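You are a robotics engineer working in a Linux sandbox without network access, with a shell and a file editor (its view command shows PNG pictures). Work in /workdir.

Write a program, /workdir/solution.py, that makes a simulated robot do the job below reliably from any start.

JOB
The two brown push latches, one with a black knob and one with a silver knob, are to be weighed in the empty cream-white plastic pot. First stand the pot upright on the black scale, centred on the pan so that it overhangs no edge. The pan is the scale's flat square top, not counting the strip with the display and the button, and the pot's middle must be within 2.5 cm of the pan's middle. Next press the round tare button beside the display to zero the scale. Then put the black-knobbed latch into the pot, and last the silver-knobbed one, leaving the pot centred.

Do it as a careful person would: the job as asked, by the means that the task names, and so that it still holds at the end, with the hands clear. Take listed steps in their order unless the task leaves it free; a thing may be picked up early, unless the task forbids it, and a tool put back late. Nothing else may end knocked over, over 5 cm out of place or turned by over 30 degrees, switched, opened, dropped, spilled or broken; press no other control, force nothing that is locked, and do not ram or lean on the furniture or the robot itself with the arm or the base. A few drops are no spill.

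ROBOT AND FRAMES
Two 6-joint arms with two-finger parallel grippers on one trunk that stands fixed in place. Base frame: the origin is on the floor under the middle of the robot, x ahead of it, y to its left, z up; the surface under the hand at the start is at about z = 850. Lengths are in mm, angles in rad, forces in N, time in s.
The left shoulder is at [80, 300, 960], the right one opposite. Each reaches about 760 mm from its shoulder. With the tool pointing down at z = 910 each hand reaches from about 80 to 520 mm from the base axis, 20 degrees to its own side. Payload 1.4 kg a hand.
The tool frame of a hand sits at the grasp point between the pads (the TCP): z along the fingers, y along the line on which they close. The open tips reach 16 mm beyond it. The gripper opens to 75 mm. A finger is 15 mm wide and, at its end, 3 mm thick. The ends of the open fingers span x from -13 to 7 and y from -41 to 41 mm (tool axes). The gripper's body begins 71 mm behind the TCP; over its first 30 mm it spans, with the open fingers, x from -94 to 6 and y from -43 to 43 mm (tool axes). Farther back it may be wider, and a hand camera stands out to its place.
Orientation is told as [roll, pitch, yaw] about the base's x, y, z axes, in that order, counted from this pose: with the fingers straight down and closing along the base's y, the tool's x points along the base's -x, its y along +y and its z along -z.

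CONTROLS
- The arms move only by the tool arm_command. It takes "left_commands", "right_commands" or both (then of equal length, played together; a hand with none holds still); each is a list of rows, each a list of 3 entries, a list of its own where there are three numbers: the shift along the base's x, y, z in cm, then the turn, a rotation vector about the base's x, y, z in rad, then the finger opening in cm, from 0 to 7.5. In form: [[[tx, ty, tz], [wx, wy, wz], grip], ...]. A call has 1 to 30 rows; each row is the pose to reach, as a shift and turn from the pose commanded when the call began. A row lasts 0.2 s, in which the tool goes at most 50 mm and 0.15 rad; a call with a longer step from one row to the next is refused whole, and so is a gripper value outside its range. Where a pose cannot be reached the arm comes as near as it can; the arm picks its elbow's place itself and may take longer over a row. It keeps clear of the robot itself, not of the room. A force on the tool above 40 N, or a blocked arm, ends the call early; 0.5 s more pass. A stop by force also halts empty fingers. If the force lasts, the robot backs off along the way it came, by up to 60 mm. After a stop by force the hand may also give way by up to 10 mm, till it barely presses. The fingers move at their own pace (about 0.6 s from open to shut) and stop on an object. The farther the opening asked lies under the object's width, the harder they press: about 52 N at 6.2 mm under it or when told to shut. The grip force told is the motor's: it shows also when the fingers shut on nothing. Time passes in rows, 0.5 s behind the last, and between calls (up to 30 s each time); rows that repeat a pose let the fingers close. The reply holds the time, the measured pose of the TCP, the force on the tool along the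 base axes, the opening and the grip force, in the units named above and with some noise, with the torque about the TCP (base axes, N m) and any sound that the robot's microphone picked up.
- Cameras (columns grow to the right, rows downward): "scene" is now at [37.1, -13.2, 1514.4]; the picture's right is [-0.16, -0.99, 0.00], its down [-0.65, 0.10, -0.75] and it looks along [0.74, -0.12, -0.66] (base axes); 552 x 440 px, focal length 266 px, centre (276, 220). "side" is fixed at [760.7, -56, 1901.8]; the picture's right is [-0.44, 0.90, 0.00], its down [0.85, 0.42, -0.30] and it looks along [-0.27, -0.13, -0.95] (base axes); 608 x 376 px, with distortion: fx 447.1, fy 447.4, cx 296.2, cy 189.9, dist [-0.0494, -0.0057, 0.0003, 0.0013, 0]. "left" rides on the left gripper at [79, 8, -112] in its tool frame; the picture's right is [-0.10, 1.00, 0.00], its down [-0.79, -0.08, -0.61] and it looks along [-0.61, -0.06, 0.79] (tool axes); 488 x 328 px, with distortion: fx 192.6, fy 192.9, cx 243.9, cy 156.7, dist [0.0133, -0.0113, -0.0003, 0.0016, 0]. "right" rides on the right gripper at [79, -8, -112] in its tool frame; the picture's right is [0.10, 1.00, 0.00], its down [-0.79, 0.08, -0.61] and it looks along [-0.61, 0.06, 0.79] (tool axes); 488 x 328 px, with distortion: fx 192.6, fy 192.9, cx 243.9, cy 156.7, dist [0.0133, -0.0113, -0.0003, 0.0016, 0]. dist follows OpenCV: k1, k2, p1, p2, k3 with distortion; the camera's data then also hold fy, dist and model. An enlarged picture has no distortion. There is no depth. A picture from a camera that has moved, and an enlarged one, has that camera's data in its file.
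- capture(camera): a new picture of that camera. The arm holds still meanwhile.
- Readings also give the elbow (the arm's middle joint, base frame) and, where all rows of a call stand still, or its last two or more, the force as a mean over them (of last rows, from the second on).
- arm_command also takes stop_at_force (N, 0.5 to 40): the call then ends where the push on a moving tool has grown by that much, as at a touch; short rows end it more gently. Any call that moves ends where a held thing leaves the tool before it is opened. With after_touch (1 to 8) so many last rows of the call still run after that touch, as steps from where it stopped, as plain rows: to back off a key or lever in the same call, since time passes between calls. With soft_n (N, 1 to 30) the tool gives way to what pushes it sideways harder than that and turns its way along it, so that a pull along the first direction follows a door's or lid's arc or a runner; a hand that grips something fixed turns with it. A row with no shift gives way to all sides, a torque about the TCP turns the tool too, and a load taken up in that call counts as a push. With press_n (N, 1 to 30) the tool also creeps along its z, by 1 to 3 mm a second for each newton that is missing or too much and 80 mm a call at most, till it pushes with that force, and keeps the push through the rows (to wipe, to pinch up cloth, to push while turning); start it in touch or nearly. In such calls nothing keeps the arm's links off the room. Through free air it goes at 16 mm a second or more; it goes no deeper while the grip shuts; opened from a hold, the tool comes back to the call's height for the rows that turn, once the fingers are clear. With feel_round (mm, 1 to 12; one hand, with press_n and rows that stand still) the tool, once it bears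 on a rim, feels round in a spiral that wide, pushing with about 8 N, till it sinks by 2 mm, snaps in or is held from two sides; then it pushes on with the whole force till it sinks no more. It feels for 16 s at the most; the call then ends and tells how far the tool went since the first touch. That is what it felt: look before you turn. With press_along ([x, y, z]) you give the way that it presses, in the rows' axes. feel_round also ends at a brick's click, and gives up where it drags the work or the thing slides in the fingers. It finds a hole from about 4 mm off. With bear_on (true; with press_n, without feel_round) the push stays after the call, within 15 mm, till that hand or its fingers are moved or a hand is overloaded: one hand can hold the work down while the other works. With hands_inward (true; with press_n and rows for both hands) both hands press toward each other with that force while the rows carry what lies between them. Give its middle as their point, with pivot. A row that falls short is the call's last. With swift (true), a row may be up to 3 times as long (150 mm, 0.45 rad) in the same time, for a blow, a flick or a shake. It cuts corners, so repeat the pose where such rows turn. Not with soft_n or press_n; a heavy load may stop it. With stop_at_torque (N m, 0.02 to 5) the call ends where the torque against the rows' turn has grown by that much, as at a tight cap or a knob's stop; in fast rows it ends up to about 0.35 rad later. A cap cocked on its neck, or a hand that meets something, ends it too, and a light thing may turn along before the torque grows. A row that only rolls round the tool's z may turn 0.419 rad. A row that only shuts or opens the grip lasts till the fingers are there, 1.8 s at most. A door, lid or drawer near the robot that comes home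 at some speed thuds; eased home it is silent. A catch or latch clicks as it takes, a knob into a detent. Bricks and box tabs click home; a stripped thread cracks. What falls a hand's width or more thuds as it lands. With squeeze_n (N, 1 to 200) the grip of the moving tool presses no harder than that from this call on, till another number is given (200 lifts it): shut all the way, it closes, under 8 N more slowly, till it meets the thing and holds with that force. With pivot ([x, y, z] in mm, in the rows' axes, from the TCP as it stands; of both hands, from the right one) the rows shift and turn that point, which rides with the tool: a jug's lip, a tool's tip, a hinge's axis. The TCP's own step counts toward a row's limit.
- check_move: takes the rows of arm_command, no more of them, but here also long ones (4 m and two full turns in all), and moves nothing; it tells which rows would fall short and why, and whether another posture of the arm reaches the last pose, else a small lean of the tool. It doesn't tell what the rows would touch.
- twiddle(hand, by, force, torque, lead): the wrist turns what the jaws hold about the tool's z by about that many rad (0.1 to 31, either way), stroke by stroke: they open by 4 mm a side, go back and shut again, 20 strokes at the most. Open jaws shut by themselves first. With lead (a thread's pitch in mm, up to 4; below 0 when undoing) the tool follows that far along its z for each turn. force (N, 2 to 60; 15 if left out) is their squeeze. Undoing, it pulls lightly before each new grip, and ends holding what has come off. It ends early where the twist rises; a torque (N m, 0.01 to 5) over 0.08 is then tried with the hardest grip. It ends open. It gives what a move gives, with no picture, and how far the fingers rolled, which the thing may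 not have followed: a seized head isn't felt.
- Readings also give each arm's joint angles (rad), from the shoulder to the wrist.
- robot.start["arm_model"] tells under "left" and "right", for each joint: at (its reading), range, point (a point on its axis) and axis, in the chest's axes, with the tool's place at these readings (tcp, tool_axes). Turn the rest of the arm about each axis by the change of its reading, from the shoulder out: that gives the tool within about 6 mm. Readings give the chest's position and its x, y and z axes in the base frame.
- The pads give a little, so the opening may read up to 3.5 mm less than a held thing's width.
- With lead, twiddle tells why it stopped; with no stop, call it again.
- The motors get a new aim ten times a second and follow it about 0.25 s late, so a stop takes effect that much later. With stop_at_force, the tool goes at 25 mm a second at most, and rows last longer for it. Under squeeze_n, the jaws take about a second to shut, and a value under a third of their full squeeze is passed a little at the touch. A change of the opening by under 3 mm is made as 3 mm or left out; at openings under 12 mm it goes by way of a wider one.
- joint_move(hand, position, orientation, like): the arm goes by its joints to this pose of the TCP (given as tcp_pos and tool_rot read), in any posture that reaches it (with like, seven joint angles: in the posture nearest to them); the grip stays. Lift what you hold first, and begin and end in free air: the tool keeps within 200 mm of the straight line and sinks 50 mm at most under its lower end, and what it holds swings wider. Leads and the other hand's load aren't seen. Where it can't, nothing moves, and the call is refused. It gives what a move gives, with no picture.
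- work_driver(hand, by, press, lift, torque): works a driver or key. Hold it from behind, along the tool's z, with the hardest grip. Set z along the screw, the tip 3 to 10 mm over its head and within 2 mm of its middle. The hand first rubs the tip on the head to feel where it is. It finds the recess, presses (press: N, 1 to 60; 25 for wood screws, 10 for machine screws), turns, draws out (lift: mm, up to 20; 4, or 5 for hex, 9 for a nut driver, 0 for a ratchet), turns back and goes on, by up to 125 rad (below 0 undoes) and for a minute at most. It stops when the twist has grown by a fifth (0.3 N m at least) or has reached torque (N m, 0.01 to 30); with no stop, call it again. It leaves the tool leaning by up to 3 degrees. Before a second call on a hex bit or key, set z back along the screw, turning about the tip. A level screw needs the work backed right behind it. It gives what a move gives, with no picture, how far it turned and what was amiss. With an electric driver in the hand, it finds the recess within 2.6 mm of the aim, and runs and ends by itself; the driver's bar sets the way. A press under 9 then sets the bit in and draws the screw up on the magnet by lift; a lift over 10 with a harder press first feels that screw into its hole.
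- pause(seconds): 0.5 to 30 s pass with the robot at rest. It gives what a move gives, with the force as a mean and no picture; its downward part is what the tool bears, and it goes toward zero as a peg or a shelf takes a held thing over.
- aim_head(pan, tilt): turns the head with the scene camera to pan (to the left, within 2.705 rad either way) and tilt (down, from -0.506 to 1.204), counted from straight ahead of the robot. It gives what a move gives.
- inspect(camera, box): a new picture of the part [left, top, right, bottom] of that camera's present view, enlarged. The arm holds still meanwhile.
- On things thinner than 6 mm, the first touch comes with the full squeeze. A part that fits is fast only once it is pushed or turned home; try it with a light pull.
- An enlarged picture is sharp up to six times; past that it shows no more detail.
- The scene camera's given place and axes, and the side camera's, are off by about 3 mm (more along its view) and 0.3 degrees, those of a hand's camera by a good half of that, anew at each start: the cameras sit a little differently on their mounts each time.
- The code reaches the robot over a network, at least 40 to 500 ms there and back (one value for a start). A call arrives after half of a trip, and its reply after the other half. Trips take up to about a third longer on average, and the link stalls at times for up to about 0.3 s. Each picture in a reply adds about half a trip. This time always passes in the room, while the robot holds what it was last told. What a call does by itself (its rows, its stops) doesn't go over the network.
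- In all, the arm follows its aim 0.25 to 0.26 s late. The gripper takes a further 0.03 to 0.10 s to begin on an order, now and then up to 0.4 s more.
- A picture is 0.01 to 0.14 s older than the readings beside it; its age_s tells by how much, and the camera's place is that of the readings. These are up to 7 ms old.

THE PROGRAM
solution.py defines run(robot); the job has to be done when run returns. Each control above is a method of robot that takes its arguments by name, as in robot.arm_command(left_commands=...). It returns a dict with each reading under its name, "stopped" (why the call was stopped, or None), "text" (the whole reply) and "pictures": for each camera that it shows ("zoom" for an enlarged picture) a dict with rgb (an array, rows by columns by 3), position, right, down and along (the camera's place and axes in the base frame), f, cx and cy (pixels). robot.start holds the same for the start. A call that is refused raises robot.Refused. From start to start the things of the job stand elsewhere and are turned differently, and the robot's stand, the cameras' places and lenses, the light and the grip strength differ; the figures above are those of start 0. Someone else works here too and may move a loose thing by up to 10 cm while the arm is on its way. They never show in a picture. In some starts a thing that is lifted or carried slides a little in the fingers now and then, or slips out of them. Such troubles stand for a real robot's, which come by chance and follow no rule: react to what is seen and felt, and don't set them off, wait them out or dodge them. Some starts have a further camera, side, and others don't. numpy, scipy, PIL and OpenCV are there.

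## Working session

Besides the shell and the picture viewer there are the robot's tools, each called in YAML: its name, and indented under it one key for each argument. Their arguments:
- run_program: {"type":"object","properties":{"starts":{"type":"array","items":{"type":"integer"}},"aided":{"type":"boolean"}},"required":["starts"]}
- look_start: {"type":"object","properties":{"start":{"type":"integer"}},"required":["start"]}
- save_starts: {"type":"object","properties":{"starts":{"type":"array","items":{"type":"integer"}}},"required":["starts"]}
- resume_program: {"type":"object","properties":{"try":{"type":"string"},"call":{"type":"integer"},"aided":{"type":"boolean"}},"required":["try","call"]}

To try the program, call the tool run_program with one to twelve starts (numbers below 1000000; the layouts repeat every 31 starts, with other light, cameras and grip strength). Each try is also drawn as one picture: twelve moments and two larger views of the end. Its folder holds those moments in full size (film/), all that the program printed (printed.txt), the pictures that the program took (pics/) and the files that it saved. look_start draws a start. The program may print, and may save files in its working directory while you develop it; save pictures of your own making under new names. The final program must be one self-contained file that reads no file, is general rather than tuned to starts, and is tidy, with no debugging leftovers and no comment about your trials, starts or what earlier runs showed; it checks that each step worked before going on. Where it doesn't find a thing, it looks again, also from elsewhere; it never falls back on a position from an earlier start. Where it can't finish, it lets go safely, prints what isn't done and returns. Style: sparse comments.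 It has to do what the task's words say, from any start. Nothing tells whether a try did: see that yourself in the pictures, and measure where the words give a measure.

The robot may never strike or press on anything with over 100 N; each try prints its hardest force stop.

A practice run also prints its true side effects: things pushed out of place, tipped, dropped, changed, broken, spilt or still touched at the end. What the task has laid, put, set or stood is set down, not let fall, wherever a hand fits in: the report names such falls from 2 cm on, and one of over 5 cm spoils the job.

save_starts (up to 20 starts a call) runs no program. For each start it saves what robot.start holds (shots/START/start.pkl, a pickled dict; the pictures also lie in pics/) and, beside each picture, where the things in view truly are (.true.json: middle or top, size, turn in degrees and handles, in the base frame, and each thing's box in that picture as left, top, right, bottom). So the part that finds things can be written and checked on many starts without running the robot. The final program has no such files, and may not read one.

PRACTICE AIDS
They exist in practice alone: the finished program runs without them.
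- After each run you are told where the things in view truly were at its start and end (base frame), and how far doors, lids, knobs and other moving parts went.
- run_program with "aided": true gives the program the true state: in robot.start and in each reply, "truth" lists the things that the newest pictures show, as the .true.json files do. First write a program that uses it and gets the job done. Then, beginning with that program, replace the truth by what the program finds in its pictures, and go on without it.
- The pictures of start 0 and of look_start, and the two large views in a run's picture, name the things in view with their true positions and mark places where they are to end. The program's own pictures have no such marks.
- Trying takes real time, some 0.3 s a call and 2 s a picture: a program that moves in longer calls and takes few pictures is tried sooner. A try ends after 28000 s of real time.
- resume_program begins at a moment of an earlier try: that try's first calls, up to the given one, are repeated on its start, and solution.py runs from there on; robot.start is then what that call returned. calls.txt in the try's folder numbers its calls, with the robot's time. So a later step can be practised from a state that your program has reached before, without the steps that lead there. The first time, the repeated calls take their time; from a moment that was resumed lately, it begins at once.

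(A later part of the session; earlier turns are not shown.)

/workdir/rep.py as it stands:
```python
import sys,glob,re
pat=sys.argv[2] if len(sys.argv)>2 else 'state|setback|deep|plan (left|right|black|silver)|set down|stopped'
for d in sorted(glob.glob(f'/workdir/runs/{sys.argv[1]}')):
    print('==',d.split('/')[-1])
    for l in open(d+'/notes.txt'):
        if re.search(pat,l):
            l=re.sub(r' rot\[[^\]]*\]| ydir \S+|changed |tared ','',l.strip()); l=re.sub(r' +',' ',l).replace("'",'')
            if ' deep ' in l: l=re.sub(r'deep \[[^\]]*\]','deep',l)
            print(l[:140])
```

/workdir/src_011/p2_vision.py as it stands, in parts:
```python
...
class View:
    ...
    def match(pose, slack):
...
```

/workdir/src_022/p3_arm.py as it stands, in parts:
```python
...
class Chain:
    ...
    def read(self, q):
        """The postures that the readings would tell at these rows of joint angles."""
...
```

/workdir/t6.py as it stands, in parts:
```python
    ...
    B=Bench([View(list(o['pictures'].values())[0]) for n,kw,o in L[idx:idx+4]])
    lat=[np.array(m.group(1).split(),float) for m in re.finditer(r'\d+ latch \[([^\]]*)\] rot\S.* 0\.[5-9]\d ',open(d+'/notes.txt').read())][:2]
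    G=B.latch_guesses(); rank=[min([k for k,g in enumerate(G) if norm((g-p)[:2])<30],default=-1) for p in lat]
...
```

View /workdir/v/a.png

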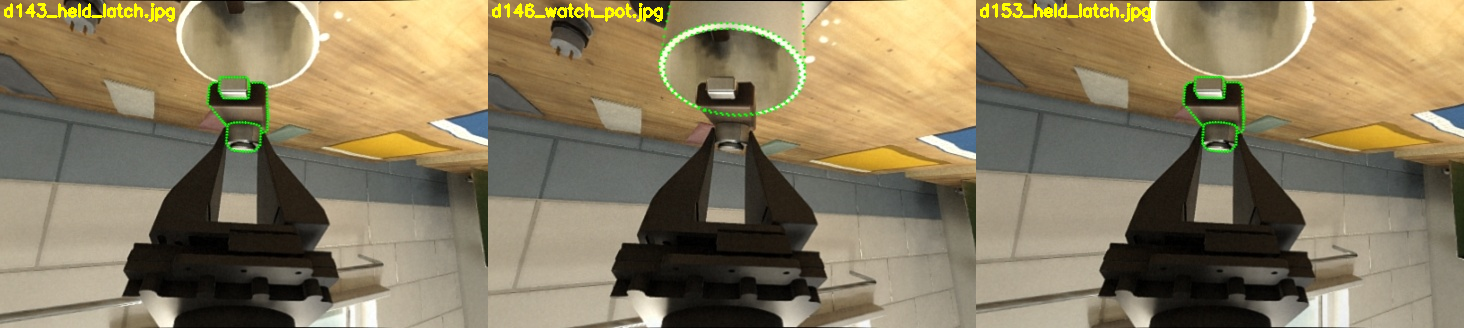

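run_program:
  starts: [195,196,197,198,199,200,201,202,203,204,205,206]

```text
start 195: the program ran to its end; ended at 306 s after 205 calls; force stops 0; side effects: none; picture: runs/023_start195/film.png
truly, at the start (base frame, mm): plastic pot middle [469.0, 242.0, 900.0], turned 48.0 degrees; parts scale pan top [533.0, 0.0, 868.0], turned -90.0 degrees; parts scale tare button middle [429.0, -55.0, 869.0], slid to -0.0 (shut 0.0, open 2.0); push latch middle [452.0, -151.0, 865.0], turned 43.0 degrees; push latch middle [519.0, -264.0, 865.0], turned 73.0 degrees; parts scale middle [515.0, 0.0, 859.0], turned -90.0 degrees; charging socket middle [685.0, -150.0, 875.0], turned 0.0 degrees
truly, at the end (base frame, mm): plastic pot middle [534.0, -5.0, 918.0], turned 23.0 degrees; parts scale pan top [533.0, 0.0, 868.0], turned -90.0 degrees; parts scale tare button middle [429.0, -55.0, 869.0], slid to -0.0 (shut 0.0, open 2.0); push latch middle [538.0, -1.0, 887.0], turned 31.0 degrees; push latch middle [541.0, -19.0, 917.0], turned 29.0 degrees
truly, parts that move: parts scale tare button slides from 0 (shut) to 2 (open) mm: -0 at the start, -0 to 2 on the way, -0 at the end
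Setback: the pot is not where it was expected
111 STOP stopped in row 4 (right hand): the held thing left the tool; the commanded pose is now the measured one
Setback: the right arm was stopped: stopped in row 4 (right hand): the held thing left the tool; the commanded pose is now the measured one
Done: the pot is centred, the scale was zeroed and both latches are in.
calls 205 pics 98 cpu 52

start 196: the program ran to its end; ended at 268 s after 160 calls; force stops 0; side effects: none; picture: runs/023_start196/film.png
truly, at the start (base frame, mm): plastic pot middle [572.0, 206.0, 900.0], turned 64.0 degrees; parts scale pan top [538.0, -16.0, 868.0], turned -90.0 degrees; parts scale tare button middle [434.0, -71.0, 869.0], slid to -0.0 (shut 0.0, open 2.0); push latch middle [368.0, -118.0, 865.0], turned -113.0 degrees; push latch middle [589.0, -263.0, 865.0], turned -39.0 degrees; parts scale middle [520.0, -16.0, 859.0], turned -90.0 degrees; charging socket middle [690.0, -166.0, 875.0], turned 0.0 degrees; van curtain middle [530.0, 699.0, 851.0], its own corners [[367.0, 909.0, 851.0], [367.0, 505.0, 851.0], [685.0, 497.0, 851.0], [684.0, 899.0, 851.0]], 100% lying open
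truly, at the end (base frame, mm): plastic pot middle [542.0, -21.0, 918.0], turned 38.0 degrees; parts scale pan top [538.0, -16.0, 868.0], turned -90.0 degrees; parts scale tare button middle [434.0, -71.0, 869.0], slid to -0.0 (shut 0.0, open 2.0); push latch middle [539.0, -26.0, 887.0], turned -140.0 degrees; push latch middle [538.0, -25.0, 917.0], turned 26.0 degrees; van curtain middle [530.0, 699.0, 851.0], its own corners [[367.0, 909.0, 851.0], [367.0, 505.0, 851.0], [685.0, 497.0, 851.0], [684.0, 899.0, 851.0]], 100% lying open
truly, parts that move: parts scale tare button slides from 0 (shut) to 2 (open) mm: -0 at the start, -0 to 2 on the way, -0 at the end
Done: the pot is centred, the scale was zeroed and both latches are in.
calls 160 pics 74 cpu 35

start 197: the program ran to its end; ended at 287 s after 176 calls; force stops 0; side effects: none; picture: runs/023_start197/film.png
truly, at the start (base frame, mm): plastic pot middle [464.0, 104.0, 900.0], turned -49.0 degrees; parts scale pan top [546.0, -100.0, 868.0], turned -90.0 degrees; parts scale tare button middle [442.0, -155.0, 869.0], slid to -0.0 (shut 0.0, open 2.0); push latch middle [486.0, -266.0, 865.0], turned -143.0 degrees; push latch middle [674.0, -410.0, 865.0], turned -136.0 degrees; parts scale middle [528.0, -100.0, 859.0], turned -90.0 degrees; charging socket middle [698.0, -250.0, 875.0], turned 0.0 degrees; van curtain middle [630.0, 649.0, 851.0], its own corners [[467.0, 859.0, 851.0], [467.0, 455.0, 851.0], [785.0, 447.0, 851.0], [784.0, 849.0, 851.0]], 100% lying open
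truly, at the end (base frame, mm): plastic pot middle [550.0, -98.0, 918.0], turned -97.0 degrees; parts scale pan top [546.0, -100.0, 868.0], turned -90.0 degrees; parts scale tare button middle [442.0, -155.0, 869.0], slid to -0.0 (shut 0.0, open 2.0); push latch middle [556.0, -99.0, 887.0], turned -139.0 degrees; push latch middle [555.0, -103.0, 917.0], turned -112.0 degrees
truly, parts that move: parts scale tare button slides from 0 (shut) to 2 (open) mm: -0 at the start, -0 to 2 on the way, -0 at the end
Done: the pot is centred, the scale was zeroed and both latches are in.
calls 176 pics 79 cpu 38

start 198: the program ran to its end; ended at 339 s after 184 calls; force stops 0; side effects: none; picture: runs/023_start198/film.png
truly, at the start (base frame, mm): plastic pot middle [609.0, 116.0, 900.0], turned 66.0 degrees; parts scale pan top [588.0, -139.0, 868.0], turned -90.0 degrees; parts scale tare button middle [484.0, -194.0, 869.0], slid to -0.0 (shut 0.0, open 2.0); push latch middle [510.0, -319.0, 865.0], turned -69.0 degrees; push latch middle [593.0, -391.0, 865.0], turned -135.0 degrees; parts scale middle [570.0, -139.0, 859.0], turned -90.0 degrees; charging socket middle [740.0, -289.0, 875.0], turned 0.0 degrees; van curtain middle [580.0, 699.0, 851.0], its own corners [[417.0, 909.0, 851.0], [417.0, 505.0, 851.0], [735.0, 497.0, 851.0], [734.0, 899.0, 851.0]], 100% lying open
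truly, at the end (base frame, mm): plastic pot middle [594.0, -139.0, 918.0], turned 47.0 degrees; parts scale pan top [588.0, -139.0, 868.0], turned -90.0 degrees; parts scale tare button middle [484.0, -194.0, 869.0], slid to -0.0 (shut 0.0, open 2.0); push latch middle [595.0, -139.0, 887.0], turned -155.0 degrees; push latch middle [596.0, -135.0, 917.0], turned -150.0 degrees
truly, parts that move: parts scale tare button slides from 0 (shut) to 2 (open) mm: -0 at the start, -0 to 2 on the way, -0 at the end
Setback: the pot is not where it was expected
Done: the pot is centred, the scale was zeroed and both latches are in.
calls 184 pics 84 cpu 36

start 199: the program ran to its end; ended at 216 s after 157 calls; force stops 0; side effects: none; picture: runs/023_start199/film.png
truly, at the start (base frame, mm): plastic pot middle [523.0, 260.0, 900.0], turned 170.0 degrees; parts scale pan top [538.0, 62.0, 868.0], turned -90.0 degrees; parts scale tare button middle [434.0, 7.0, 869.0], slid to -0.0 (shut 0.0, open 2.0); push latch middle [470.0, -89.0, 865.0], turned 142.0 degrees; push latch middle [527.0, -179.0, 865.0], turned -112.0 degrees; parts scale middle [520.0, 62.0, 859.0], turned -90.0 degrees; charging socket middle [690.0, -88.0, 875.0], turned 0.0 degrees
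truly, at the end (base frame, mm): plastic pot middle [547.0, 67.0, 918.0], turned 149.0 degrees; parts scale pan top [538.0, 62.0, 868.0], turned -90.0 degrees; parts scale tare button middle [434.0, 7.0, 869.0], slid to -0.0 (shut 0.0, open 2.0); push latch middle [555.0, 72.0, 887.0], turned -131.0 degrees; push latch middle [536.0, 59.0, 910.0], turned -137.0 degrees; van curtain middle [530.0, 699.0, 851.0], its own corners [[367.0, 909.0, 851.0], [367.0, 505.0, 851.0], [685.0, 497.0, 851.0], [684.0, 899.0, 851.0]], 100% lying open
truly, parts that move: parts scale tare button slides from 0 (shut) to 2 (open) mm: -0 at the start, -0 to 2 on the way, -0 at the end
Done: the pot is centred, the scale was zeroed and both latches are in.
calls 157 pics 74 cpu 33

start 200: the program ran to its end; ended at 235 s after 162 calls; force stops 0; side effects: none; picture: runs/023_start200/film.png
truly, at the start (base frame, mm): plastic pot middle [557.0, 230.0, 900.0], turned 52.0 degrees; parts scale pan top [638.0, -98.0, 868.0], turned -90.0 degrees; parts scale tare button middle [534.0, -153.0, 869.0], slid to -0.0 (shut 0.0, open 2.0); push latch middle [569.0, -348.0, 865.0], turned -23.0 degrees; push latch middle [659.0, -386.0, 865.0], turned 150.0 degrees; parts scale middle [620.0, -98.0, 859.0], turned -90.0 degrees; charging socket middle [790.0, -248.0, 875.0], turned 0.0 degrees
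truly, at the end (base frame, mm): plastic pot middle [644.0, -97.0, 918.0], turned 18.0 degrees; parts scale pan top [638.0, -98.0, 868.0], turned -90.0 degrees; parts scale tare button middle [534.0, -153.0, 869.0], slid to -0.0 (shut 0.0, open 2.0); push latch middle [647.0, -97.0, 887.0], turned 26.0 degrees; push latch middle [668.0, -85.0, 919.0], turned 29.0 degrees
truly, parts that move: parts scale tare button slides from 0 (shut) to 2 (open) mm: -0 at the start, -0 to 2 on the way, -0 at the end
Done: the pot is centred, the scale was zeroed and both latches are in.
calls 162 pics 74 cpu 30

start 201: the program ran to its end; ended at 285 s after 161 calls; force stops 0; side effects: none; picture: runs/023_start201/film.png
truly, at the start (base frame, mm): plastic pot middle [430.0, 111.0, 900.0], turned -175.0 degrees; parts scale pan top [471.0, -100.0, 868.0], turned -90.0 degrees; parts scale tare button middle [367.0, -155.0, 869.0], slid to -0.0 (shut 0.0, open 2.0); push latch middle [357.0, -256.0, 865.0], turned 178.0 degrees; push latch middle [411.0, -362.0, 865.0], turned -124.0 degrees; parts scale middle [453.0, -100.0, 859.0], turned -90.0 degrees; charging socket middle [623.0, -250.0, 875.0], turned 0.0 degrees; van curtain middle [530.0, 649.0, 851.0], its own corners [[367.0, 859.0, 851.0], [367.0, 455.0, 851.0], [685.0, 447.0, 851.0], [684.0, 849.0, 851.0]], 100% lying open
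truly, at the end (base frame, mm): plastic pot middle [479.0, -98.0, 918.0], turned 160.0 degrees; parts scale pan top [471.0, -100.0, 868.0], turned -90.0 degrees; parts scale tare button middle [367.0, -155.0, 869.0], slid to -0.0 (shut 0.0, open 2.0); push latch middle [481.0, -89.0, 887.0], turned -152.0 degrees; push latch middle [488.0, -122.0, 889.0], turned -151.0 degrees; van curtain middle [530.0, 649.0, 851.0], its own corners [[367.0, 859.0, 851.0], [367.0, 455.0, 851.0], [685.0, 447.0, 851.0], [684.0, 849.0, 851.0]], 100% lying open
truly, parts that move: parts scale tare button slides from 0 (shut) to 2 (open) mm: -0 at the start, -0 to 2 on the way, -0 at the end
Done: the pot is centred, the scale was zeroed and both latches are in.
calls 161 pics 74 cpu 41

start 202: the program ran to its end; ended at 229 s after 161 calls; force stops 0; side effects: none; picture: runs/023_start202/film.png
truly, at the start (base frame, mm): plastic pot middle [440.0, 200.0, 900.0], turned 22.0 degrees; parts scale pan top [538.0, -104.0, 868.0], turned -90.0 degrees; parts scale tare button middle [434.0, -159.0, 869.0], slid to -0.0 (shut 0.0, open 2.0); push latch middle [420.0, -272.0, 865.0], turned -52.0 degrees; push latch middle [615.0, -381.0, 865.0], turned 124.0 degrees; parts scale middle [520.0, -104.0, 859.0], turned -90.0 degrees; charging socket middle [690.0, -254.0, 875.0], turned 0.0 degrees
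truly, at the end (base frame, mm): plastic pot middle [545.0, -109.0, 918.0], turned -13.0 degrees; parts scale pan top [538.0, -104.0, 868.0], turned -90.0 degrees; parts scale tare button middle [434.0, -159.0, 869.0], slid to -0.0 (shut 0.0, open 2.0); push latch middle [538.0, -106.0, 887.0], turned 12.0 degrees; push latch middle [558.0, -107.0, 911.0], turned -169.0 degrees; van curtain middle [530.0, 749.0, 851.0], its own corners [[367.0, 959.0, 851.0], [367.0, 555.0, 851.0], [685.0, 547.0, 851.0], [684.0, 949.0, 851.0]], 100% lying open
truly, parts that move: parts scale tare button slides from 0 (shut) to 2 (open) mm: -0 at the start, -0 to 2 on the way, -0 at the end
Done: the pot is centred, the scale was zeroed and both latches are in.
calls 161 pics 74 cpu 34

start 203: the program ran to its end; ended at 330 s after 219 calls; force stops 0; side effects: none; picture: runs/023_start203/film.png
truly, at the start (base frame, mm): plastic pot middle [457.0, 251.0, 900.0], turned 104.0 degrees; parts scale pan top [538.0, 11.0, 868.0], turned -90.0 degrees; parts scale tare button middle [434.0, -44.0, 869.0], slid to -0.0 (shut 0.0, open 2.0); push latch middle [411.0, -120.0, 865.0], turned -22.0 degrees; push latch middle [624.0, -270.0, 865.0], turned -136.0 degrees; parts scale middle [520.0, 11.0, 859.0], turned -90.0 degrees; charging socket middle [690.0, -139.0, 875.0], turned 0.0 degrees
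truly, at the end (base frame, mm): plastic pot middle [540.0, 7.0, 918.0], turned 78.0 degrees; parts scale pan top [538.0, 11.0, 868.0], turned -90.0 degrees; parts scale tare button middle [434.0, -44.0, 869.0], slid to -0.0 (shut 0.0, open 2.0); push latch middle [533.0, 3.0, 887.0], turned 14.0 degrees; push latch middle [553.0, 11.0, 910.0], turned -120.0 degrees; van curtain middle [530.0, 699.0, 851.0], its own corners [[367.0, 909.0, 851.0], [367.0, 505.0, 851.0], [685.0, 497.0, 851.0], [684.0, 899.0, 851.0]], 100% lying open
truly, parts that move: parts scale tare button slides from 0 (shut) to 2 (open) mm: -0 at the start, -0 to 2 on the way, -0 at the end
Done: the pot is centred, the scale was zeroed and both latches are in.
calls 219 pics 101 cpu 52

start 204: the program ran to its end; ended at 349 s after 226 calls; force stops 0; side effects: none; picture: runs/023_start204/film.png
truly, at the start (base frame, mm): plastic pot middle [534.0, 235.0, 900.0], turned -152.0 degrees; parts scale pan top [633.0, 50.0, 868.0], turned -90.0 degrees; parts scale tare button middle [529.0, -5.0, 869.0], slid to -0.0 (shut 0.0, open 2.0); push latch middle [451.0, -133.0, 865.0], turned 13.0 degrees; push latch middle [662.0, -243.0, 865.0], turned 23.0 degrees; parts scale middle [615.0, 50.0, 859.0], turned -90.0 degrees; lining carpet piece middle [652.0, -632.0, 851.0], its own corners [[530.0, -507.0, 854.0], [525.0, -745.0, 851.0], [766.0, -752.0, 852.0], [771.0, -513.0, 851.0]], 100% lying open; charging socket middle [785.0, -100.0, 875.0], turned 0.0 degrees
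truly, at the end (base frame, mm): plastic pot middle [633.0, 50.0, 918.0], turned -167.0 degrees; parts scale pan top [633.0, 50.0, 868.0], turned -90.0 degrees; parts scale tare button middle [529.0, -5.0, 869.0], slid to -0.0 (shut 0.0, open 2.0); push latch middle [657.0, 38.0, 889.0], turned 54.0 degrees; push latch middle [607.0, 56.0, 901.0], turned 157.0 degrees
truly, parts that move: parts scale tare button slides from 0 (shut) to 2 (open) mm: -0 at the start, -0 to 2 on the way, -0 at the end
Setback: the latch is not where it was expected
Done: the pot is centred, the scale was zeroed and both latches are in.
calls 226 pics 110 cpu 65

start 205: the program ran to its end; ended at 296 s after 166 calls; force stops 0; side effects: none; picture: runs/023_start205/film.png
truly, at the start (base frame, mm): plastic pot middle [555.0, 127.0, 900.0], turned 58.0 degrees; parts scale pan top [588.0, -166.0, 868.0], turned -90.0 degrees; parts scale tare button middle [484.0, -221.0, 869.0], slid to -0.0 (shut 0.0, open 2.0); push latch middle [416.0, -255.0, 865.0], turned -123.0 degrees; push latch middle [587.0, -395.0, 865.0], turned 20.0 degrees; parts scale middle [570.0, -166.0, 859.0], turned -90.0 degrees; charging socket middle [740.0, -316.0, 875.0], turned 0.0 degrees
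truly, at the end (base frame, mm): plastic pot middle [595.0, -166.0, 918.0], turned 33.0 degrees; parts scale pan top [588.0, -166.0, 868.0], turned -90.0 degrees; parts scale tare button middle [484.0, -221.0, 869.0], slid to -0.0 (shut 0.0, open 2.0); push latch middle [585.0, -177.0, 887.0], turned -38.0 degrees; push latch middle [616.0, -152.0, 903.0], turned 83.0 degrees
truly, parts that move: parts scale tare button slides from 0 (shut) to 2 (open) mm: -0 at the start, -0 to 2 on the way, -0 at the end
Done: the pot is centred, the scale was zeroed and both latches are in.
calls 166 pics 73 cpu 36

start 206: the program ran to its end; ended at 224 s after 163 calls; force stops 0; side effects: none; picture: runs/023_start206/film.png
truly, at the start (base frame, mm): plastic pot middle [472.0, 284.0, 900.0], turned -87.0 degrees; parts scale pan top [588.0, 8.0, 868.0], turned -90.0 degrees; parts scale tare button middle [484.0, -47.0, 869.0], slid to -0.0 (shut 0.0, open 2.0); push latch middle [418.0, -175.0, 865.0], turned -51.0 degrees; push latch middle [736.0, -229.0, 865.0], turned 151.0 degrees; parts scale middle [570.0, 8.0, 859.0], turned -90.0 degrees; charging socket middle [740.0, -142.0, 875.0], turned 0.0 degrees; van curtain middle [580.0, 599.0, 851.0], its own corners [[417.0, 809.0, 851.0], [417.0, 405.0, 851.0], [735.0, 397.0, 851.0], [734.0, 799.0, 851.0]], 100% lying open
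truly, at the end (base frame, mm): plastic pot middle [590.0, 9.0, 918.0], turned -119.0 degrees; parts scale pan top [588.0, 8.0, 868.0], turned -90.0 degrees; parts scale tare button middle [484.0, -47.0, 869.0], slid to -0.0 (shut 0.0, open 2.0); push latch middle [595.0, 16.0, 887.0], turned -138.0 degrees; push latch middle [584.0, -8.0, 909.0], turned 166.0 degrees; van curtain middle [580.0, 599.0, 851.0], its own corners [[417.0, 809.0, 851.0], [417.0, 405.0, 851.0], [735.0, 397.0, 851.0], [734.0, 799.0, 851.0]], 100% lying open
truly, parts that move: parts scale tare button slides from 0 (shut) to 2 (open) mm: -0 at the start, -0 to 2 on the way, -0 at the end
Done: the pot is centred, the scale was zeroed and both latches are in.
calls 163 pics 74 cpu 32
```

```bash
cd /workdir && python rep.py '023_start20[34]' | cut -c1-120; python rep.py '023_start195' 'state|setback|latch \[|latch plan' | grep -v "watch\|held" | cut -c1-120; python - <<'E'
import glob,cv2,numpy as np,re,os
tiles=[]
for d in sorted(glob.glob('runs/02[23]_*')):
    N=open(d+'/notes.txt').read().split('\n'); col=None; row=[]
    last={}
    for l in N:
        m=re.match(r'\d+ latch plan (\w+)',l)
        if m: col=m.group(1); first=True
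        m=re.match(r'(\d+) watch latch',l)
        if m and first: last[col]=int(m.group(1)); first=False
    ks=sorted(int(re.match(r'(\d+)',l).group(1)) for l in N if re.match(r'\d+ display',l))
    im=cv2.imread(d+'/d%03d_display.jpg'%ks[-1]); h,w=im.shape[:2]
    t=cv2.resize(im[h//4:h*3//4+20,w//6:w*5//6],(180,110),interpolation=cv2.INTER_AREA); cv2.putText(t,d[-3:],(2,104),0,0.5,(0,255,255),1); tiles.append(t)
cv2.imwrite('v/a.png',np.vstack([np.hstack(tiles[k:k+8]) for k in range(0,24,8)]))
for d in sorted(glob.glob('runs/02[23]_*')):
    v=[float(l.split()[-1]) for l in open(d+'/notes.txt') if re.match(r'\d+ latch \[',l) and float(l.split()[-2])>.48]
    print(d[-3:],v[:2],'last',v[-1],end=' | ')
E
```

```text
== 023_start203
19 state inf [-82.4 241. ] None False [black, silver]
19 pot plan left [447.3 295.2 945.1] pitch 35 head 1
46 set down [ 0.9 -1.5 -0.8]
59 state 2.94 [ 2.3 -1.9] True False [black, silver]
59 tare plan right [428.7 -50.9 887.4] pitch 30 head 34
85 state 49.18 [-37.6 31.7] True True [black, silver]
85 pot plan left [510.4 84.4 962.3] pitch 45 head -22
103 set down [ 3.1 -2.7 1.4]
117 state 3.89 [ 3. -2.5] False False [black, silver]
117 tare plan right [428.7 -51. 887.4] pitch 30 head 34
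141 state 3.89 [ 3. -2.5] False True [black, silver]
141 latch plan black right [ 427.4 -132.2 869. ] pitch 5 head 158 risk 0.99 54.80 32.80
166 deep [-0.7 -2. -5.7] lowest 26.99 tilt 52.44 mid 55.21
178 state 4.75 [ 3.6 -3.1] True True [silver]
178 latch plan silver right [ 634.4 -265.9 869.6] pitch 35 head 45 risk 1.70 54.80 32.80
208 deep [-1. -0.3 -6.3] lowest 43.20 tilt 15.75 mid 58.33
219 state 3.74 [ 2.9 -2.4] True True []
== 023_start204
21 state inf [-100.8 185.5] None False [black, silver]
21 pot plan left [529.7 286.4 945.5] pitch 55 head 1
46 set down [ 2.7 -2.2 1. ]
61 state 6.58 [ 5.2 -4. ] None False [black, silver]
61 tare plan right [530. -5.7 887. ] pitch 35 head 32
91 state 6.54 [ 5.2 -3.9] True True [black, silver]
91 latch plan black right [ 473. -127.6 869. ] pitch 5 head 13 risk 1.08 54.80 32.80
95 setback the latch is not where it was expected
108 state 6.49 [ 5.2 -3.9] False True [black, silver]
108 latch plan black right [492.2 -71.3 869.8] pitch 15 head 17 risk 1.34 54.80 32.80
135 deep [0.1 2.8 0.2] lowest 46.72 tilt 50.14 mid 74.09
151 state 15.99 [13.6 8.3] True True [silver]
151 pot plan left [621.6 24.2 963.5] pitch 55 head -31
172 set down [ 2.1 -1.8 2.2]
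187 state 2.73 [ 2.4 -1.4] True True [silver]
187 latch plan silver right [ 680.9 -236.5 869.1] pitch 42 head 23 risk 1.77 54.80 32.80
213 deep [ 0.5 -0.7 -2.6] lowest 64.46 tilt 18.43 mid 80.68
226 state 0.69 [ 0.6 -0.2] True True []
== 023_start195
18 latch [ 519.6 -264.1 857.5] 0.61 1.04
19 latch [ 453.1 -151.3 857.5] 0.80 -0.21
19 state inf [-63.2 242. ] None False [black, silver]
25 setback the pot is not where it was expected
36 latch [ 519.6 -264.1 857.5] 0.59 1.04
37 latch [ 453.1 -151.3 857.5] 0.81 -0.22
37 state inf [-35.7 180.2] False False [black, silver]
71 latch [ 519.1 -264. 857.5] 0.62 1.05
72 latch [ 453.1 -151.3 857.5] 0.81 -0.22
72 state 3.12 [-0.2 -3.1] True False [black, silver]
97 latch [ 519. -264. 857.5] 0.58 1.06
98 latch [ 453.1 -151.3 857.5] 0.81 -0.22
98 state 3.12 [-0.2 -3.1] True True [black, silver]
98 latch plan black right [ 465.4 -140. 869.8] pitch 15 head 43 risk 1.34 54.80 32.80
125 latch [ 519. -263.9 857.5] 0.59 1.05
126 latch [ 456.4 -155.8 857.5] 0.80 -0.22
126 state 3.11 [-0.2 -3.1] False True [black, silver]
126 latch plan black right [ 470.4 -144.1 869. ] pitch 5 head 53 risk 3.55 54.80 32.80
164 latch [ 519.5 -264.2 857.5] 0.58 1.05
164 state 4.53 [ 0.5 -4.5] True True [silver]
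164 latch plan silver right [ 525.3 -246.9 869. ] pitch 5 head 71 risk 1.08 54.80 32.80
205 state 4.91 [ 0.7 -4.9] True True []
179 [0.99, -0.17] last 0.99 | 182 [1.07, 0.13] last 1.06 | 184 [1.12, -0.13] last 1.13 | 186 [1.0, -0.25] last 0.99 | 187 [1.06, -0.21] last 1.06 | 188 [1.01, -0.15] last 1.01 | 189 [-0.21, 1.0] last 1.0 | 190 [-0.18, 1.04] last 1.04 | 191 [0.99, -0.13] last 0.99 | 192 [0.99, -0.12] last 0.98 | 193 [1.07, -0.15] last 1.06 | 194 [-0.11, 1.01] last 1.0 | 195 [1.04, -0.21] last 1.05 | 196 [-0.17, 1.03] last 1.02 | 197 [1.07, -0.21] last 1.08 | 198 [0.96, -0.15] last 0.97 | 199 [-0.24, 1.08] last 1.07 | 200 [0.9, -0.2] last 0.9 | 201 [-0.27, 0.99] last 0.99 | 202 [1.04, -0.22] last 1.04 | 203 [1.04, -0.13] last 1.05 | 204 [0.17, 1.11] last 1.11 | 205 [-0.17, 1.16] last 1.16 | 206 [0.94, -0.21] last 0.93 | 
```

View /workdir/v/a.png

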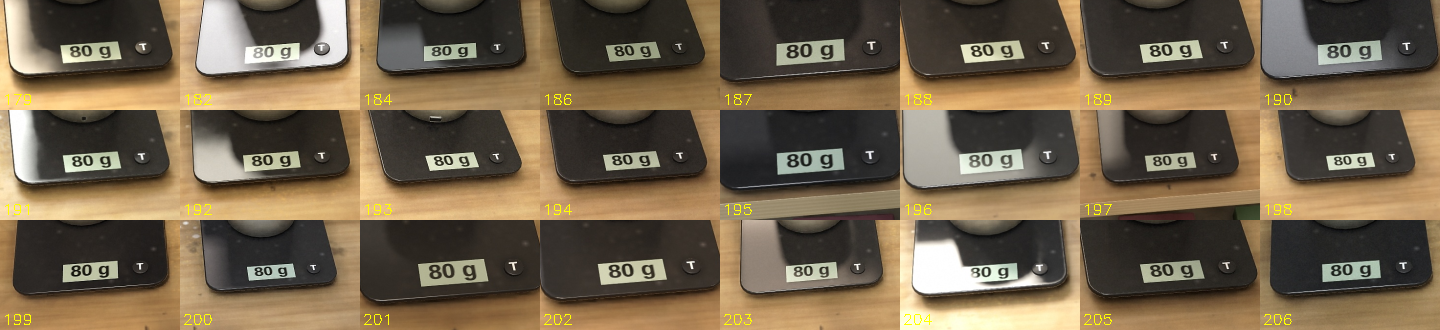

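run_program:
  starts: [207,208,209,210,211,212,213,214,215,216,217,218]

```text
start 207: the program ran to its end; ended at 262 s after 162 calls; force stops 0; side effects: none; picture: runs/024_start207/film.png
truly, at the start (base frame, mm): plastic pot middle [539.0, 88.0, 900.0], turned -172.0 degrees; parts scale pan top [588.0, -139.0, 868.0], turned -90.0 degrees; parts scale tare button middle [484.0, -194.0, 869.0], slid to -0.0 (shut 0.0, open 2.0); push latch middle [557.0, -303.0, 865.0], turned -173.0 degrees; push latch middle [576.0, -378.0, 865.0], turned 120.0 degrees; parts scale middle [570.0, -139.0, 859.0], turned -90.0 degrees; charging socket middle [740.0, -289.0, 875.0], turned 0.0 degrees
truly, at the end (base frame, mm): plastic pot middle [591.0, -137.0, 918.0], turned -174.0 degrees; parts scale pan top [588.0, -139.0, 868.0], turned -90.0 degrees; parts scale tare button middle [484.0, -194.0, 869.0], slid to -0.0 (shut 0.0, open 2.0); push latch middle [600.0, -144.0, 887.0], turned -142.0 degrees; push latch middle [582.0, -118.0, 905.0], turned -165.0 degrees
truly, parts that move: parts scale tare button slides from 0 (shut) to 2 (open) mm: -0 at the start, -0 to 1 on the way, -0 at the end
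Done: the pot is centred, the scale was zeroed and both latches are in.
calls 162 pics 73 cpu 33

start 208: the program ran to its end; ended at 361 s after 208 calls; force stops 0; side effects: none; picture: runs/024_start208/film.png
truly, at the start (base frame, mm): plastic pot middle [532.0, 354.0, 900.0], turned -145.0 degrees; parts scale pan top [538.0, 32.0, 868.0], turned -90.0 degrees; parts scale tare button middle [434.0, -23.0, 869.0], slid to -0.0 (shut 0.0, open 2.0); push latch middle [337.0, -172.0, 865.0], turned -23.0 degrees; push latch middle [472.0, -244.0, 865.0], turned 169.0 degrees; van curtain middle [530.0, 699.0, 851.0], its own corners [[367.0, 909.0, 851.0], [367.0, 505.0, 851.0], [685.0, 497.0, 851.0], [684.0, 899.0, 851.0]], 100% lying open; charging socket middle [690.0, -118.0, 875.0], turned 0.0 degrees; parts scale middle [520.0, 32.0, 859.0], turned -90.0 degrees
truly, at the end (base frame, mm): plastic pot middle [540.0, 31.0, 918.0], turned -177.0 degrees; parts scale pan top [538.0, 32.0, 868.0], turned -90.0 degrees; parts scale tare button middle [434.0, -23.0, 869.0], slid to -0.0 (shut 0.0, open 2.0); push latch middle [531.0, 34.0, 887.0], turned 9.0 degrees; push latch middle [552.0, 26.0, 911.0], turned -142.0 degrees; van curtain middle [530.0, 699.0, 851.0], its own corners [[367.0, 909.0, 851.0], [367.0, 505.0, 851.0], [685.0, 497.0, 851.0], [684.0, 899.0, 851.0]], 100% lying open
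truly, parts that move: parts scale tare button slides from 0 (shut) to 2 (open) mm: -0 at the start, -0 to 2 on the way, -0 at the end
Setback: the pot is not where it was expected
Done: the pot is centred, the scale was zeroed and both latches are in.
calls 208 pics 99 cpu 46

start 209: the program ran to its end; ended at 326 s after 181 calls; force stops 0; side effects: none; picture: runs/024_start209/film.png
truly, at the start (base frame, mm): plastic pot middle [590.0, 149.0, 900.0], turned -155.0 degrees; parts scale pan top [588.0, -103.0, 868.0], turned -90.0 degrees; parts scale tare button middle [484.0, -158.0, 869.0], slid to -0.0 (shut 0.0, open 2.0); push latch middle [558.0, -230.0, 865.0], turned -27.0 degrees; push latch middle [700.0, -398.0, 865.0], turned -9.0 degrees; parts scale middle [570.0, -103.0, 859.0], turned -90.0 degrees; charging socket middle [740.0, -253.0, 875.0], turned 0.0 degrees; van curtain middle [580.0, 699.0, 851.0], its own corners [[417.0, 909.0, 851.0], [417.0, 505.0, 851.0], [735.0, 497.0, 851.0], [734.0, 899.0, 851.0]], 100% lying open
truly, at the end (base frame, mm): plastic pot middle [592.0, -105.0, 918.0], turned 168.0 degrees; parts scale pan top [588.0, -103.0, 868.0], turned -90.0 degrees; parts scale tare button middle [484.0, -158.0, 869.0], slid to -0.0 (shut 0.0, open 2.0); push latch middle [596.0, -96.0, 887.0], turned 1.0 degrees; push latch middle [601.0, -124.0, 904.0], turned 35.0 degrees
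truly, parts that move: parts scale tare button slides from 0 (shut) to 2 (open) mm: -0 at the start, -0 to 2 on the way, -0 at the end
Setback: the latch is not where it was expected
Done: the pot is centred, the scale was zeroed and both latches are in.
calls 181 pics 84 cpu 35

start 210: the program ran to its end; ended at 283 s after 160 calls; force stops 0; side effects: none; picture: runs/024_start210/film.png
truly, at the start (base frame, mm): plastic pot middle [447.0, 165.0, 900.0], turned 67.0 degrees; parts scale pan top [588.0, -102.0, 868.0], turned -90.0 degrees; parts scale tare button middle [484.0, -157.0, 869.0], slid to -0.0 (shut 0.0, open 2.0); push latch middle [504.0, -333.0, 865.0], turned -123.0 degrees; push latch middle [659.0, -435.0, 865.0], turned -170.0 degrees; parts scale middle [570.0, -102.0, 859.0], turned -90.0 degrees; charging socket middle [740.0, -252.0, 875.0], turned 0.0 degrees; van curtain middle [580.0, 699.0, 851.0], its own corners [[417.0, 909.0, 851.0], [417.0, 505.0, 851.0], [735.0, 497.0, 851.0], [734.0, 899.0, 851.0]], 100% lying open
truly, at the end (base frame, mm): plastic pot middle [593.0, -97.0, 918.0], turned 39.0 degrees; parts scale pan top [588.0, -102.0, 868.0], turned -90.0 degrees; parts scale tare button middle [484.0, -157.0, 869.0], slid to -0.0 (shut 0.0, open 2.0); push latch middle [601.0, -98.0, 887.0], turned -157.0 degrees; push latch middle [581.0, -99.0, 911.0], turned -142.0 degrees
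truly, parts that move: parts scale tare button slides from 0 (shut) to 2 (open) mm: -0 at the start, -0 to 2 on the way, -0 at the end
Done: the pot is centred, the scale was zeroed and both latches are in.
calls 160 pics 73 cpu 36

start 211: the program ran to its end; ended at 280 s after 166 calls; force stops 0; side effects: none; picture: runs/024_start211/film.png
truly, at the start (base frame, mm): plastic pot middle [579.0, 330.0, 900.0], turned 4.0 degrees; parts scale pan top [588.0, -17.0, 868.0], turned -90.0 degrees; parts scale tare button middle [484.0, -72.0, 869.0], slid to -0.0 (shut 0.0, open 2.0); push latch middle [535.0, -167.0, 865.0], turned -89.0 degrees; push latch middle [580.0, -249.0, 865.0], turned -106.0 degrees; van curtain middle [580.0, 699.0, 851.0], its own corners [[417.0, 909.0, 851.0], [417.0, 505.0, 851.0], [735.0, 497.0, 851.0], [734.0, 899.0, 851.0]], 100% lying open; parts scale middle [570.0, -17.0, 859.0], turned -90.0 degrees; charging socket middle [740.0, -167.0, 875.0], turned 0.0 degrees
truly, at the end (base frame, mm): plastic pot middle [593.0, -16.0, 918.0], turned -26.0 degrees; parts scale pan top [588.0, -17.0, 868.0], turned -90.0 degrees; parts scale tare button middle [484.0, -72.0, 869.0], slid to -0.0 (shut 0.0, open 2.0); push latch middle [586.0, 6.0, 889.0], turned -166.0 degrees; push latch middle [593.0, -1.0, 939.0], turned 3.0 degrees
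truly, parts that move: parts scale tare button slides from 0 (shut) to 2 (open) mm: -0 at the start, -0 to 1.5 on the way, -0 at the end
Done: the pot is centred, the scale was zeroed and both latches are in.
calls 166 pics 74 cpu 34

start 212: the program ran to its end; ended at 296 s after 196 calls; force stops 0; side effects: none; picture: runs/024_start212/film.png
truly, at the start (base frame, mm): plastic pot middle [510.0, 231.0, 900.0], turned 77.0 degrees; parts scale pan top [588.0, -95.0, 868.0], turned -90.0 degrees; parts scale tare button middle [484.0, -150.0, 869.0], slid to -0.0 (shut 0.0, open 2.0); push latch middle [470.0, -263.0, 865.0], turned 43.0 degrees; push latch middle [726.0, -345.0, 865.0], turned -116.0 degrees; parts scale middle [570.0, -95.0, 859.0], turned -90.0 degrees; charging socket middle [740.0, -245.0, 875.0], turned 0.0 degrees
truly, at the end (base frame, mm): plastic pot middle [596.0, -97.0, 918.0], turned 23.0 degrees; parts scale pan top [588.0, -95.0, 868.0], turned -90.0 degrees; parts scale tare button middle [484.0, -150.0, 869.0], slid to -0.0 (shut 0.0, open 2.0); push latch middle [590.0, -97.0, 887.0], turned 23.0 degrees; push latch middle [612.0, -99.0, 910.0], turned -95.0 degrees; van curtain middle [580.0, 699.0, 851.0], its own corners [[417.0, 909.0, 851.0], [417.0, 505.0, 851.0], [735.0, 497.0, 851.0], [734.0, 899.0, 851.0]], 100% lying open
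truly, parts that move: parts scale tare button slides from 0 (shut) to 2 (open) mm: -0 at the start, -0 to 1.9 on the way, -0 at the end
Done: the pot is centred, the scale was zeroed and both latches are in.
calls 196 pics 89 cpu 39

start 213: the program ran to its end; ended at 236 s after 172 calls; force stops 0; side effects: none; picture: runs/024_start213/film.png
truly, at the start (base frame, mm): plastic pot middle [448.0, 317.0, 900.0], turned 134.0 degrees; parts scale pan top [588.0, 125.0, 868.0], turned -90.0 degrees; parts scale tare button middle [484.0, 70.0, 869.0], slid to -0.0 (shut 0.0, open 2.0); push latch middle [470.0, -19.0, 865.0], turned -44.0 degrees; push latch middle [603.0, -51.0, 865.0], turned -167.0 degrees; van curtain middle [580.0, 699.0, 851.0], its own corners [[417.0, 909.0, 851.0], [417.0, 505.0, 851.0], [735.0, 497.0, 851.0], [734.0, 899.0, 851.0]], 100% lying open; charging socket middle [740.0, -25.0, 875.0], turned 0.0 degrees
truly, at the end (base frame, mm): plastic pot middle [592.0, 124.0, 918.0], turned 121.0 degrees; parts scale pan top [588.0, 125.0, 868.0], turned -90.0 degrees; parts scale tare button middle [484.0, 70.0, 869.0], slid to -0.0 (shut 0.0, open 2.0); push latch middle [594.0, 123.0, 887.0], turned -19.0 degrees; push latch middle [604.0, 118.0, 916.0], turned 149.0 degrees
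truly, parts that move: parts scale tare button slides from 0 (shut) to 2 (open) mm: -0 at the start, -0 to 2 on the way, -0 at the end
Done: the pot is centred, the scale was zeroed and both latches are in.
calls 172 pics 77 cpu 33

start 214: the program ran to its end; ended at 323 s after 197 calls; force stops 0; side effects: none; picture: runs/024_start214/film.png
truly, at the start (base frame, mm): plastic pot middle [576.0, 195.0, 900.0], turned -50.0 degrees; parts scale pan top [687.0, -50.0, 868.0], turned -90.0 degrees; parts scale tare button middle [583.0, -105.0, 869.0], slid to -0.0 (shut 0.0, open 2.0); push latch middle [512.0, -248.0, 865.0], turned -72.0 degrees; push latch middle [687.0, -337.0, 865.0], turned -127.0 degrees; parts scale middle [669.0, -50.0, 859.0], turned -90.0 degrees; van curtain middle [580.0, 699.0, 851.0], its own corners [[417.0, 909.0, 851.0], [417.0, 505.0, 851.0], [735.0, 497.0, 851.0], [734.0, 899.0, 851.0]], 100% lying open
truly, at the end (base frame, mm): plastic pot middle [688.0, -51.0, 918.0], turned -109.0 degrees; parts scale pan top [687.0, -50.0, 868.0], turned -90.0 degrees; parts scale tare button middle [583.0, -105.0, 869.0], slid to -0.0 (shut 0.0, open 2.0); push latch middle [694.0, -48.0, 903.0], turned 17.0 degrees; push latch middle [664.0, -60.0, 903.0], turned 12.0 degrees
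truly, parts that move: parts scale tare button slides from 0 (shut) to 2 (open) mm: -0 at the start, -0 to 2 on the way, -0 at the end
37 STOP stopped in row 7 (right hand): the held thing left the tool; the commanded pose is now the measured one
Setback: the right arm was stopped: stopped in row 7 (right hand): the held thing left the tool; the commanded pose is now the measured one
Done: the pot is centred, the scale was zeroed and both latches are in.
calls 197 pics 87 cpu 46

start 215: the program ran to its end; ended at 280 s after 179 calls; force stops 0; side effects: none; picture: runs/024_start215/film.png
truly, at the start (base frame, mm): plastic pot middle [502.0, 271.0, 900.0], turned -89.0 degrees; parts scale pan top [688.0, 45.0, 868.0], turned -90.0 degrees; parts scale tare button middle [584.0, -10.0, 869.0], slid to -0.0 (shut 0.0, open 2.0); push latch middle [521.0, -85.0, 865.0], turned -39.0 degrees; push latch middle [666.0, -280.0, 865.0], turned 15.0 degrees; lining carpet piece middle [752.0, -532.0, 851.0], its own corners [[630.0, -407.0, 854.0], [625.0, -645.0, 851.0], [866.0, -652.0, 852.0], [871.0, -413.0, 851.0]], 100% lying open; parts scale middle [670.0, 45.0, 859.0], turned -90.0 degrees
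truly, at the end (base frame, mm): plastic pot middle [690.0, 43.0, 918.0], turned -116.0 degrees; parts scale pan top [688.0, 45.0, 868.0], turned -90.0 degrees; parts scale tare button middle [584.0, -10.0, 869.0], slid to -0.0 (shut 0.0, open 2.0); push latch middle [706.0, 62.0, 903.0], turned 37.0 degrees; push latch middle [671.0, 41.0, 897.0], turned 158.0 degrees; arch pattern middle [0.0, -746.0, 1373.0], turned 180.0 degrees
truly, parts that move: parts scale tare button slides from 0 (shut) to 2 (open) mm: -0 at the start, -0 to 2 on the way, -0 at the end
123 STOP stops so far: 1 | stopped in row 29 (right hand): the arm was blocked; the commanded pose is now the measured one
Setback: the right arm was stopped: stopped in row 29 (right hand): the arm was blocked; the commanded pose is now the measured one
Done: the pot is centred, the scale was zeroed and both latches are in.
calls 179 pics 74 cpu 29

start 216: the program ran to its end; ended at 283 s after 170 calls; force stops 0; side effects: none; picture: runs/024_start216/film.png
truly, at the start (base frame, mm): plastic pot middle [556.0, 259.0, 900.0], turned -78.0 degrees; parts scale pan top [688.0, -38.0, 868.0], turned -90.0 degrees; parts scale tare button middle [584.0, -93.0, 869.0], slid to -0.0 (shut 0.0, open 2.0); push latch middle [485.0, -187.0, 865.0], turned -96.0 degrees; push latch middle [663.0, -326.0, 865.0], turned 12.0 degrees; parts scale middle [670.0, -38.0, 859.0], turned -90.0 degrees; van curtain middle [680.0, 599.0, 851.0], its own corners [[517.0, 809.0, 851.0], [517.0, 405.0, 851.0], [835.0, 397.0, 851.0], [834.0, 799.0, 851.0]], 100% lying open
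truly, at the end (base frame, mm): plastic pot middle [690.0, -48.0, 918.0], turned -119.0 degrees; parts scale pan top [688.0, -38.0, 868.0], turned -90.0 degrees; parts scale tare button middle [584.0, -93.0, 869.0], slid to -0.0 (shut 0.0, open 2.0); push latch middle [679.0, -51.0, 888.0], turned 20.0 degrees; push latch middle [702.0, -44.0, 909.0], turned 20.0 degrees
truly, parts that move: parts scale tare button slides from 0 (shut) to 2 (open) mm: -0 at the start, -0 to 1.1 on the way, -0 at the end
Done: the pot is centred, the scale was zeroed and both latches are in.
calls 170 pics 74 cpu 30

start 217: the program ran to its end; ended at 280 s after 206 calls; force stops 0; side effects: none; picture: runs/024_start217/film.png
truly, at the start (base frame, mm): plastic pot middle [594.0, 83.0, 900.0], turned -139.0 degrees; parts scale pan top [538.0, -197.0, 868.0], turned -90.0 degrees; parts scale tare button middle [434.0, -252.0, 869.0], slid to -0.0 (shut 0.0, open 2.0); push latch middle [497.0, -425.0, 865.0], turned -30.0 degrees; push latch middle [670.0, -503.0, 865.0], turned 157.0 degrees; parts scale middle [520.0, -197.0, 859.0], turned -90.0 degrees; charging socket middle [690.0, -347.0, 875.0], turned 0.0 degrees; lining carpet piece middle [602.0, -682.0, 851.0], its own corners [[480.0, -557.0, 854.0], [475.0, -795.0, 851.0], [716.0, -802.0, 852.0], [721.0, -563.0, 851.0]], 100% lying open
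truly, at the end (base frame, mm): plastic pot middle [542.0, -200.0, 918.0], turned -165.0 degrees; parts scale pan top [538.0, -197.0, 868.0], turned -90.0 degrees; parts scale tare button middle [434.0, -252.0, 869.0], slid to -0.0 (shut 0.0, open 2.0); push latch middle [539.0, -195.0, 887.0], turned -13.0 degrees; push latch middle [555.0, -203.0, 912.0], turned -159.0 degrees; van curtain middle [530.0, 749.0, 851.0], its own corners [[367.0, 959.0, 851.0], [367.0, 555.0, 851.0], [685.0, 547.0, 851.0], [684.0, 949.0, 851.0]], 100% lying open
truly, parts that move: parts scale tare button slides from 0 (shut) to 2 (open) mm: -0 at the start, -0 to 2 on the way, -0 at the end
Setback: the pot is not where it was expected
Done: the pot is centred, the scale was zeroed and both latches are in.
calls 206 pics 88 cpu 41

start 218: the program ran to its end; ended at 261 s after 164 calls; force stops 0; side effects: none; picture: runs/024_start218/film.png
truly, at the start (base frame, mm): plastic pot middle [518.0, 294.0, 900.0], turned 58.0 degrees; parts scale pan top [538.0, 49.0, 868.0], turned -90.0 degrees; parts scale tare button middle [434.0, -6.0, 869.0], slid to -0.0 (shut 0.0, open 2.0); push latch middle [432.0, -138.0, 865.0], turned -68.0 degrees; push latch middle [559.0, -164.0, 865.0], turned -96.0 degrees; parts scale middle [520.0, 49.0, 859.0], turned -90.0 degrees; charging socket middle [690.0, -101.0, 875.0], turned 0.0 degrees
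truly, at the end (base frame, mm): plastic pot middle [548.0, 53.0, 918.0], turned 26.0 degrees; parts scale pan top [538.0, 49.0, 868.0], turned -90.0 degrees; parts scale tare button middle [434.0, -6.0, 869.0], slid to -0.0 (shut 0.0, open 2.0); push latch middle [549.0, 55.0, 887.0], turned -150.0 degrees; push latch middle [537.0, 45.0, 913.0], turned 36.0 degrees; van curtain middle [530.0, 699.0, 851.0], its own corners [[367.0, 909.0, 851.0], [367.0, 505.0, 851.0], [685.0, 497.0, 851.0], [684.0, 899.0, 851.0]], 100% lying open
truly, parts that move: parts scale tare button slides from 0 (shut) to 2 (open) mm: -0 at the start, -0 to 2 on the way, -0 at the end
Done: the pot is centred, the scale was zeroed and both latches are in.
calls 164 pics 74 cpu 36
```

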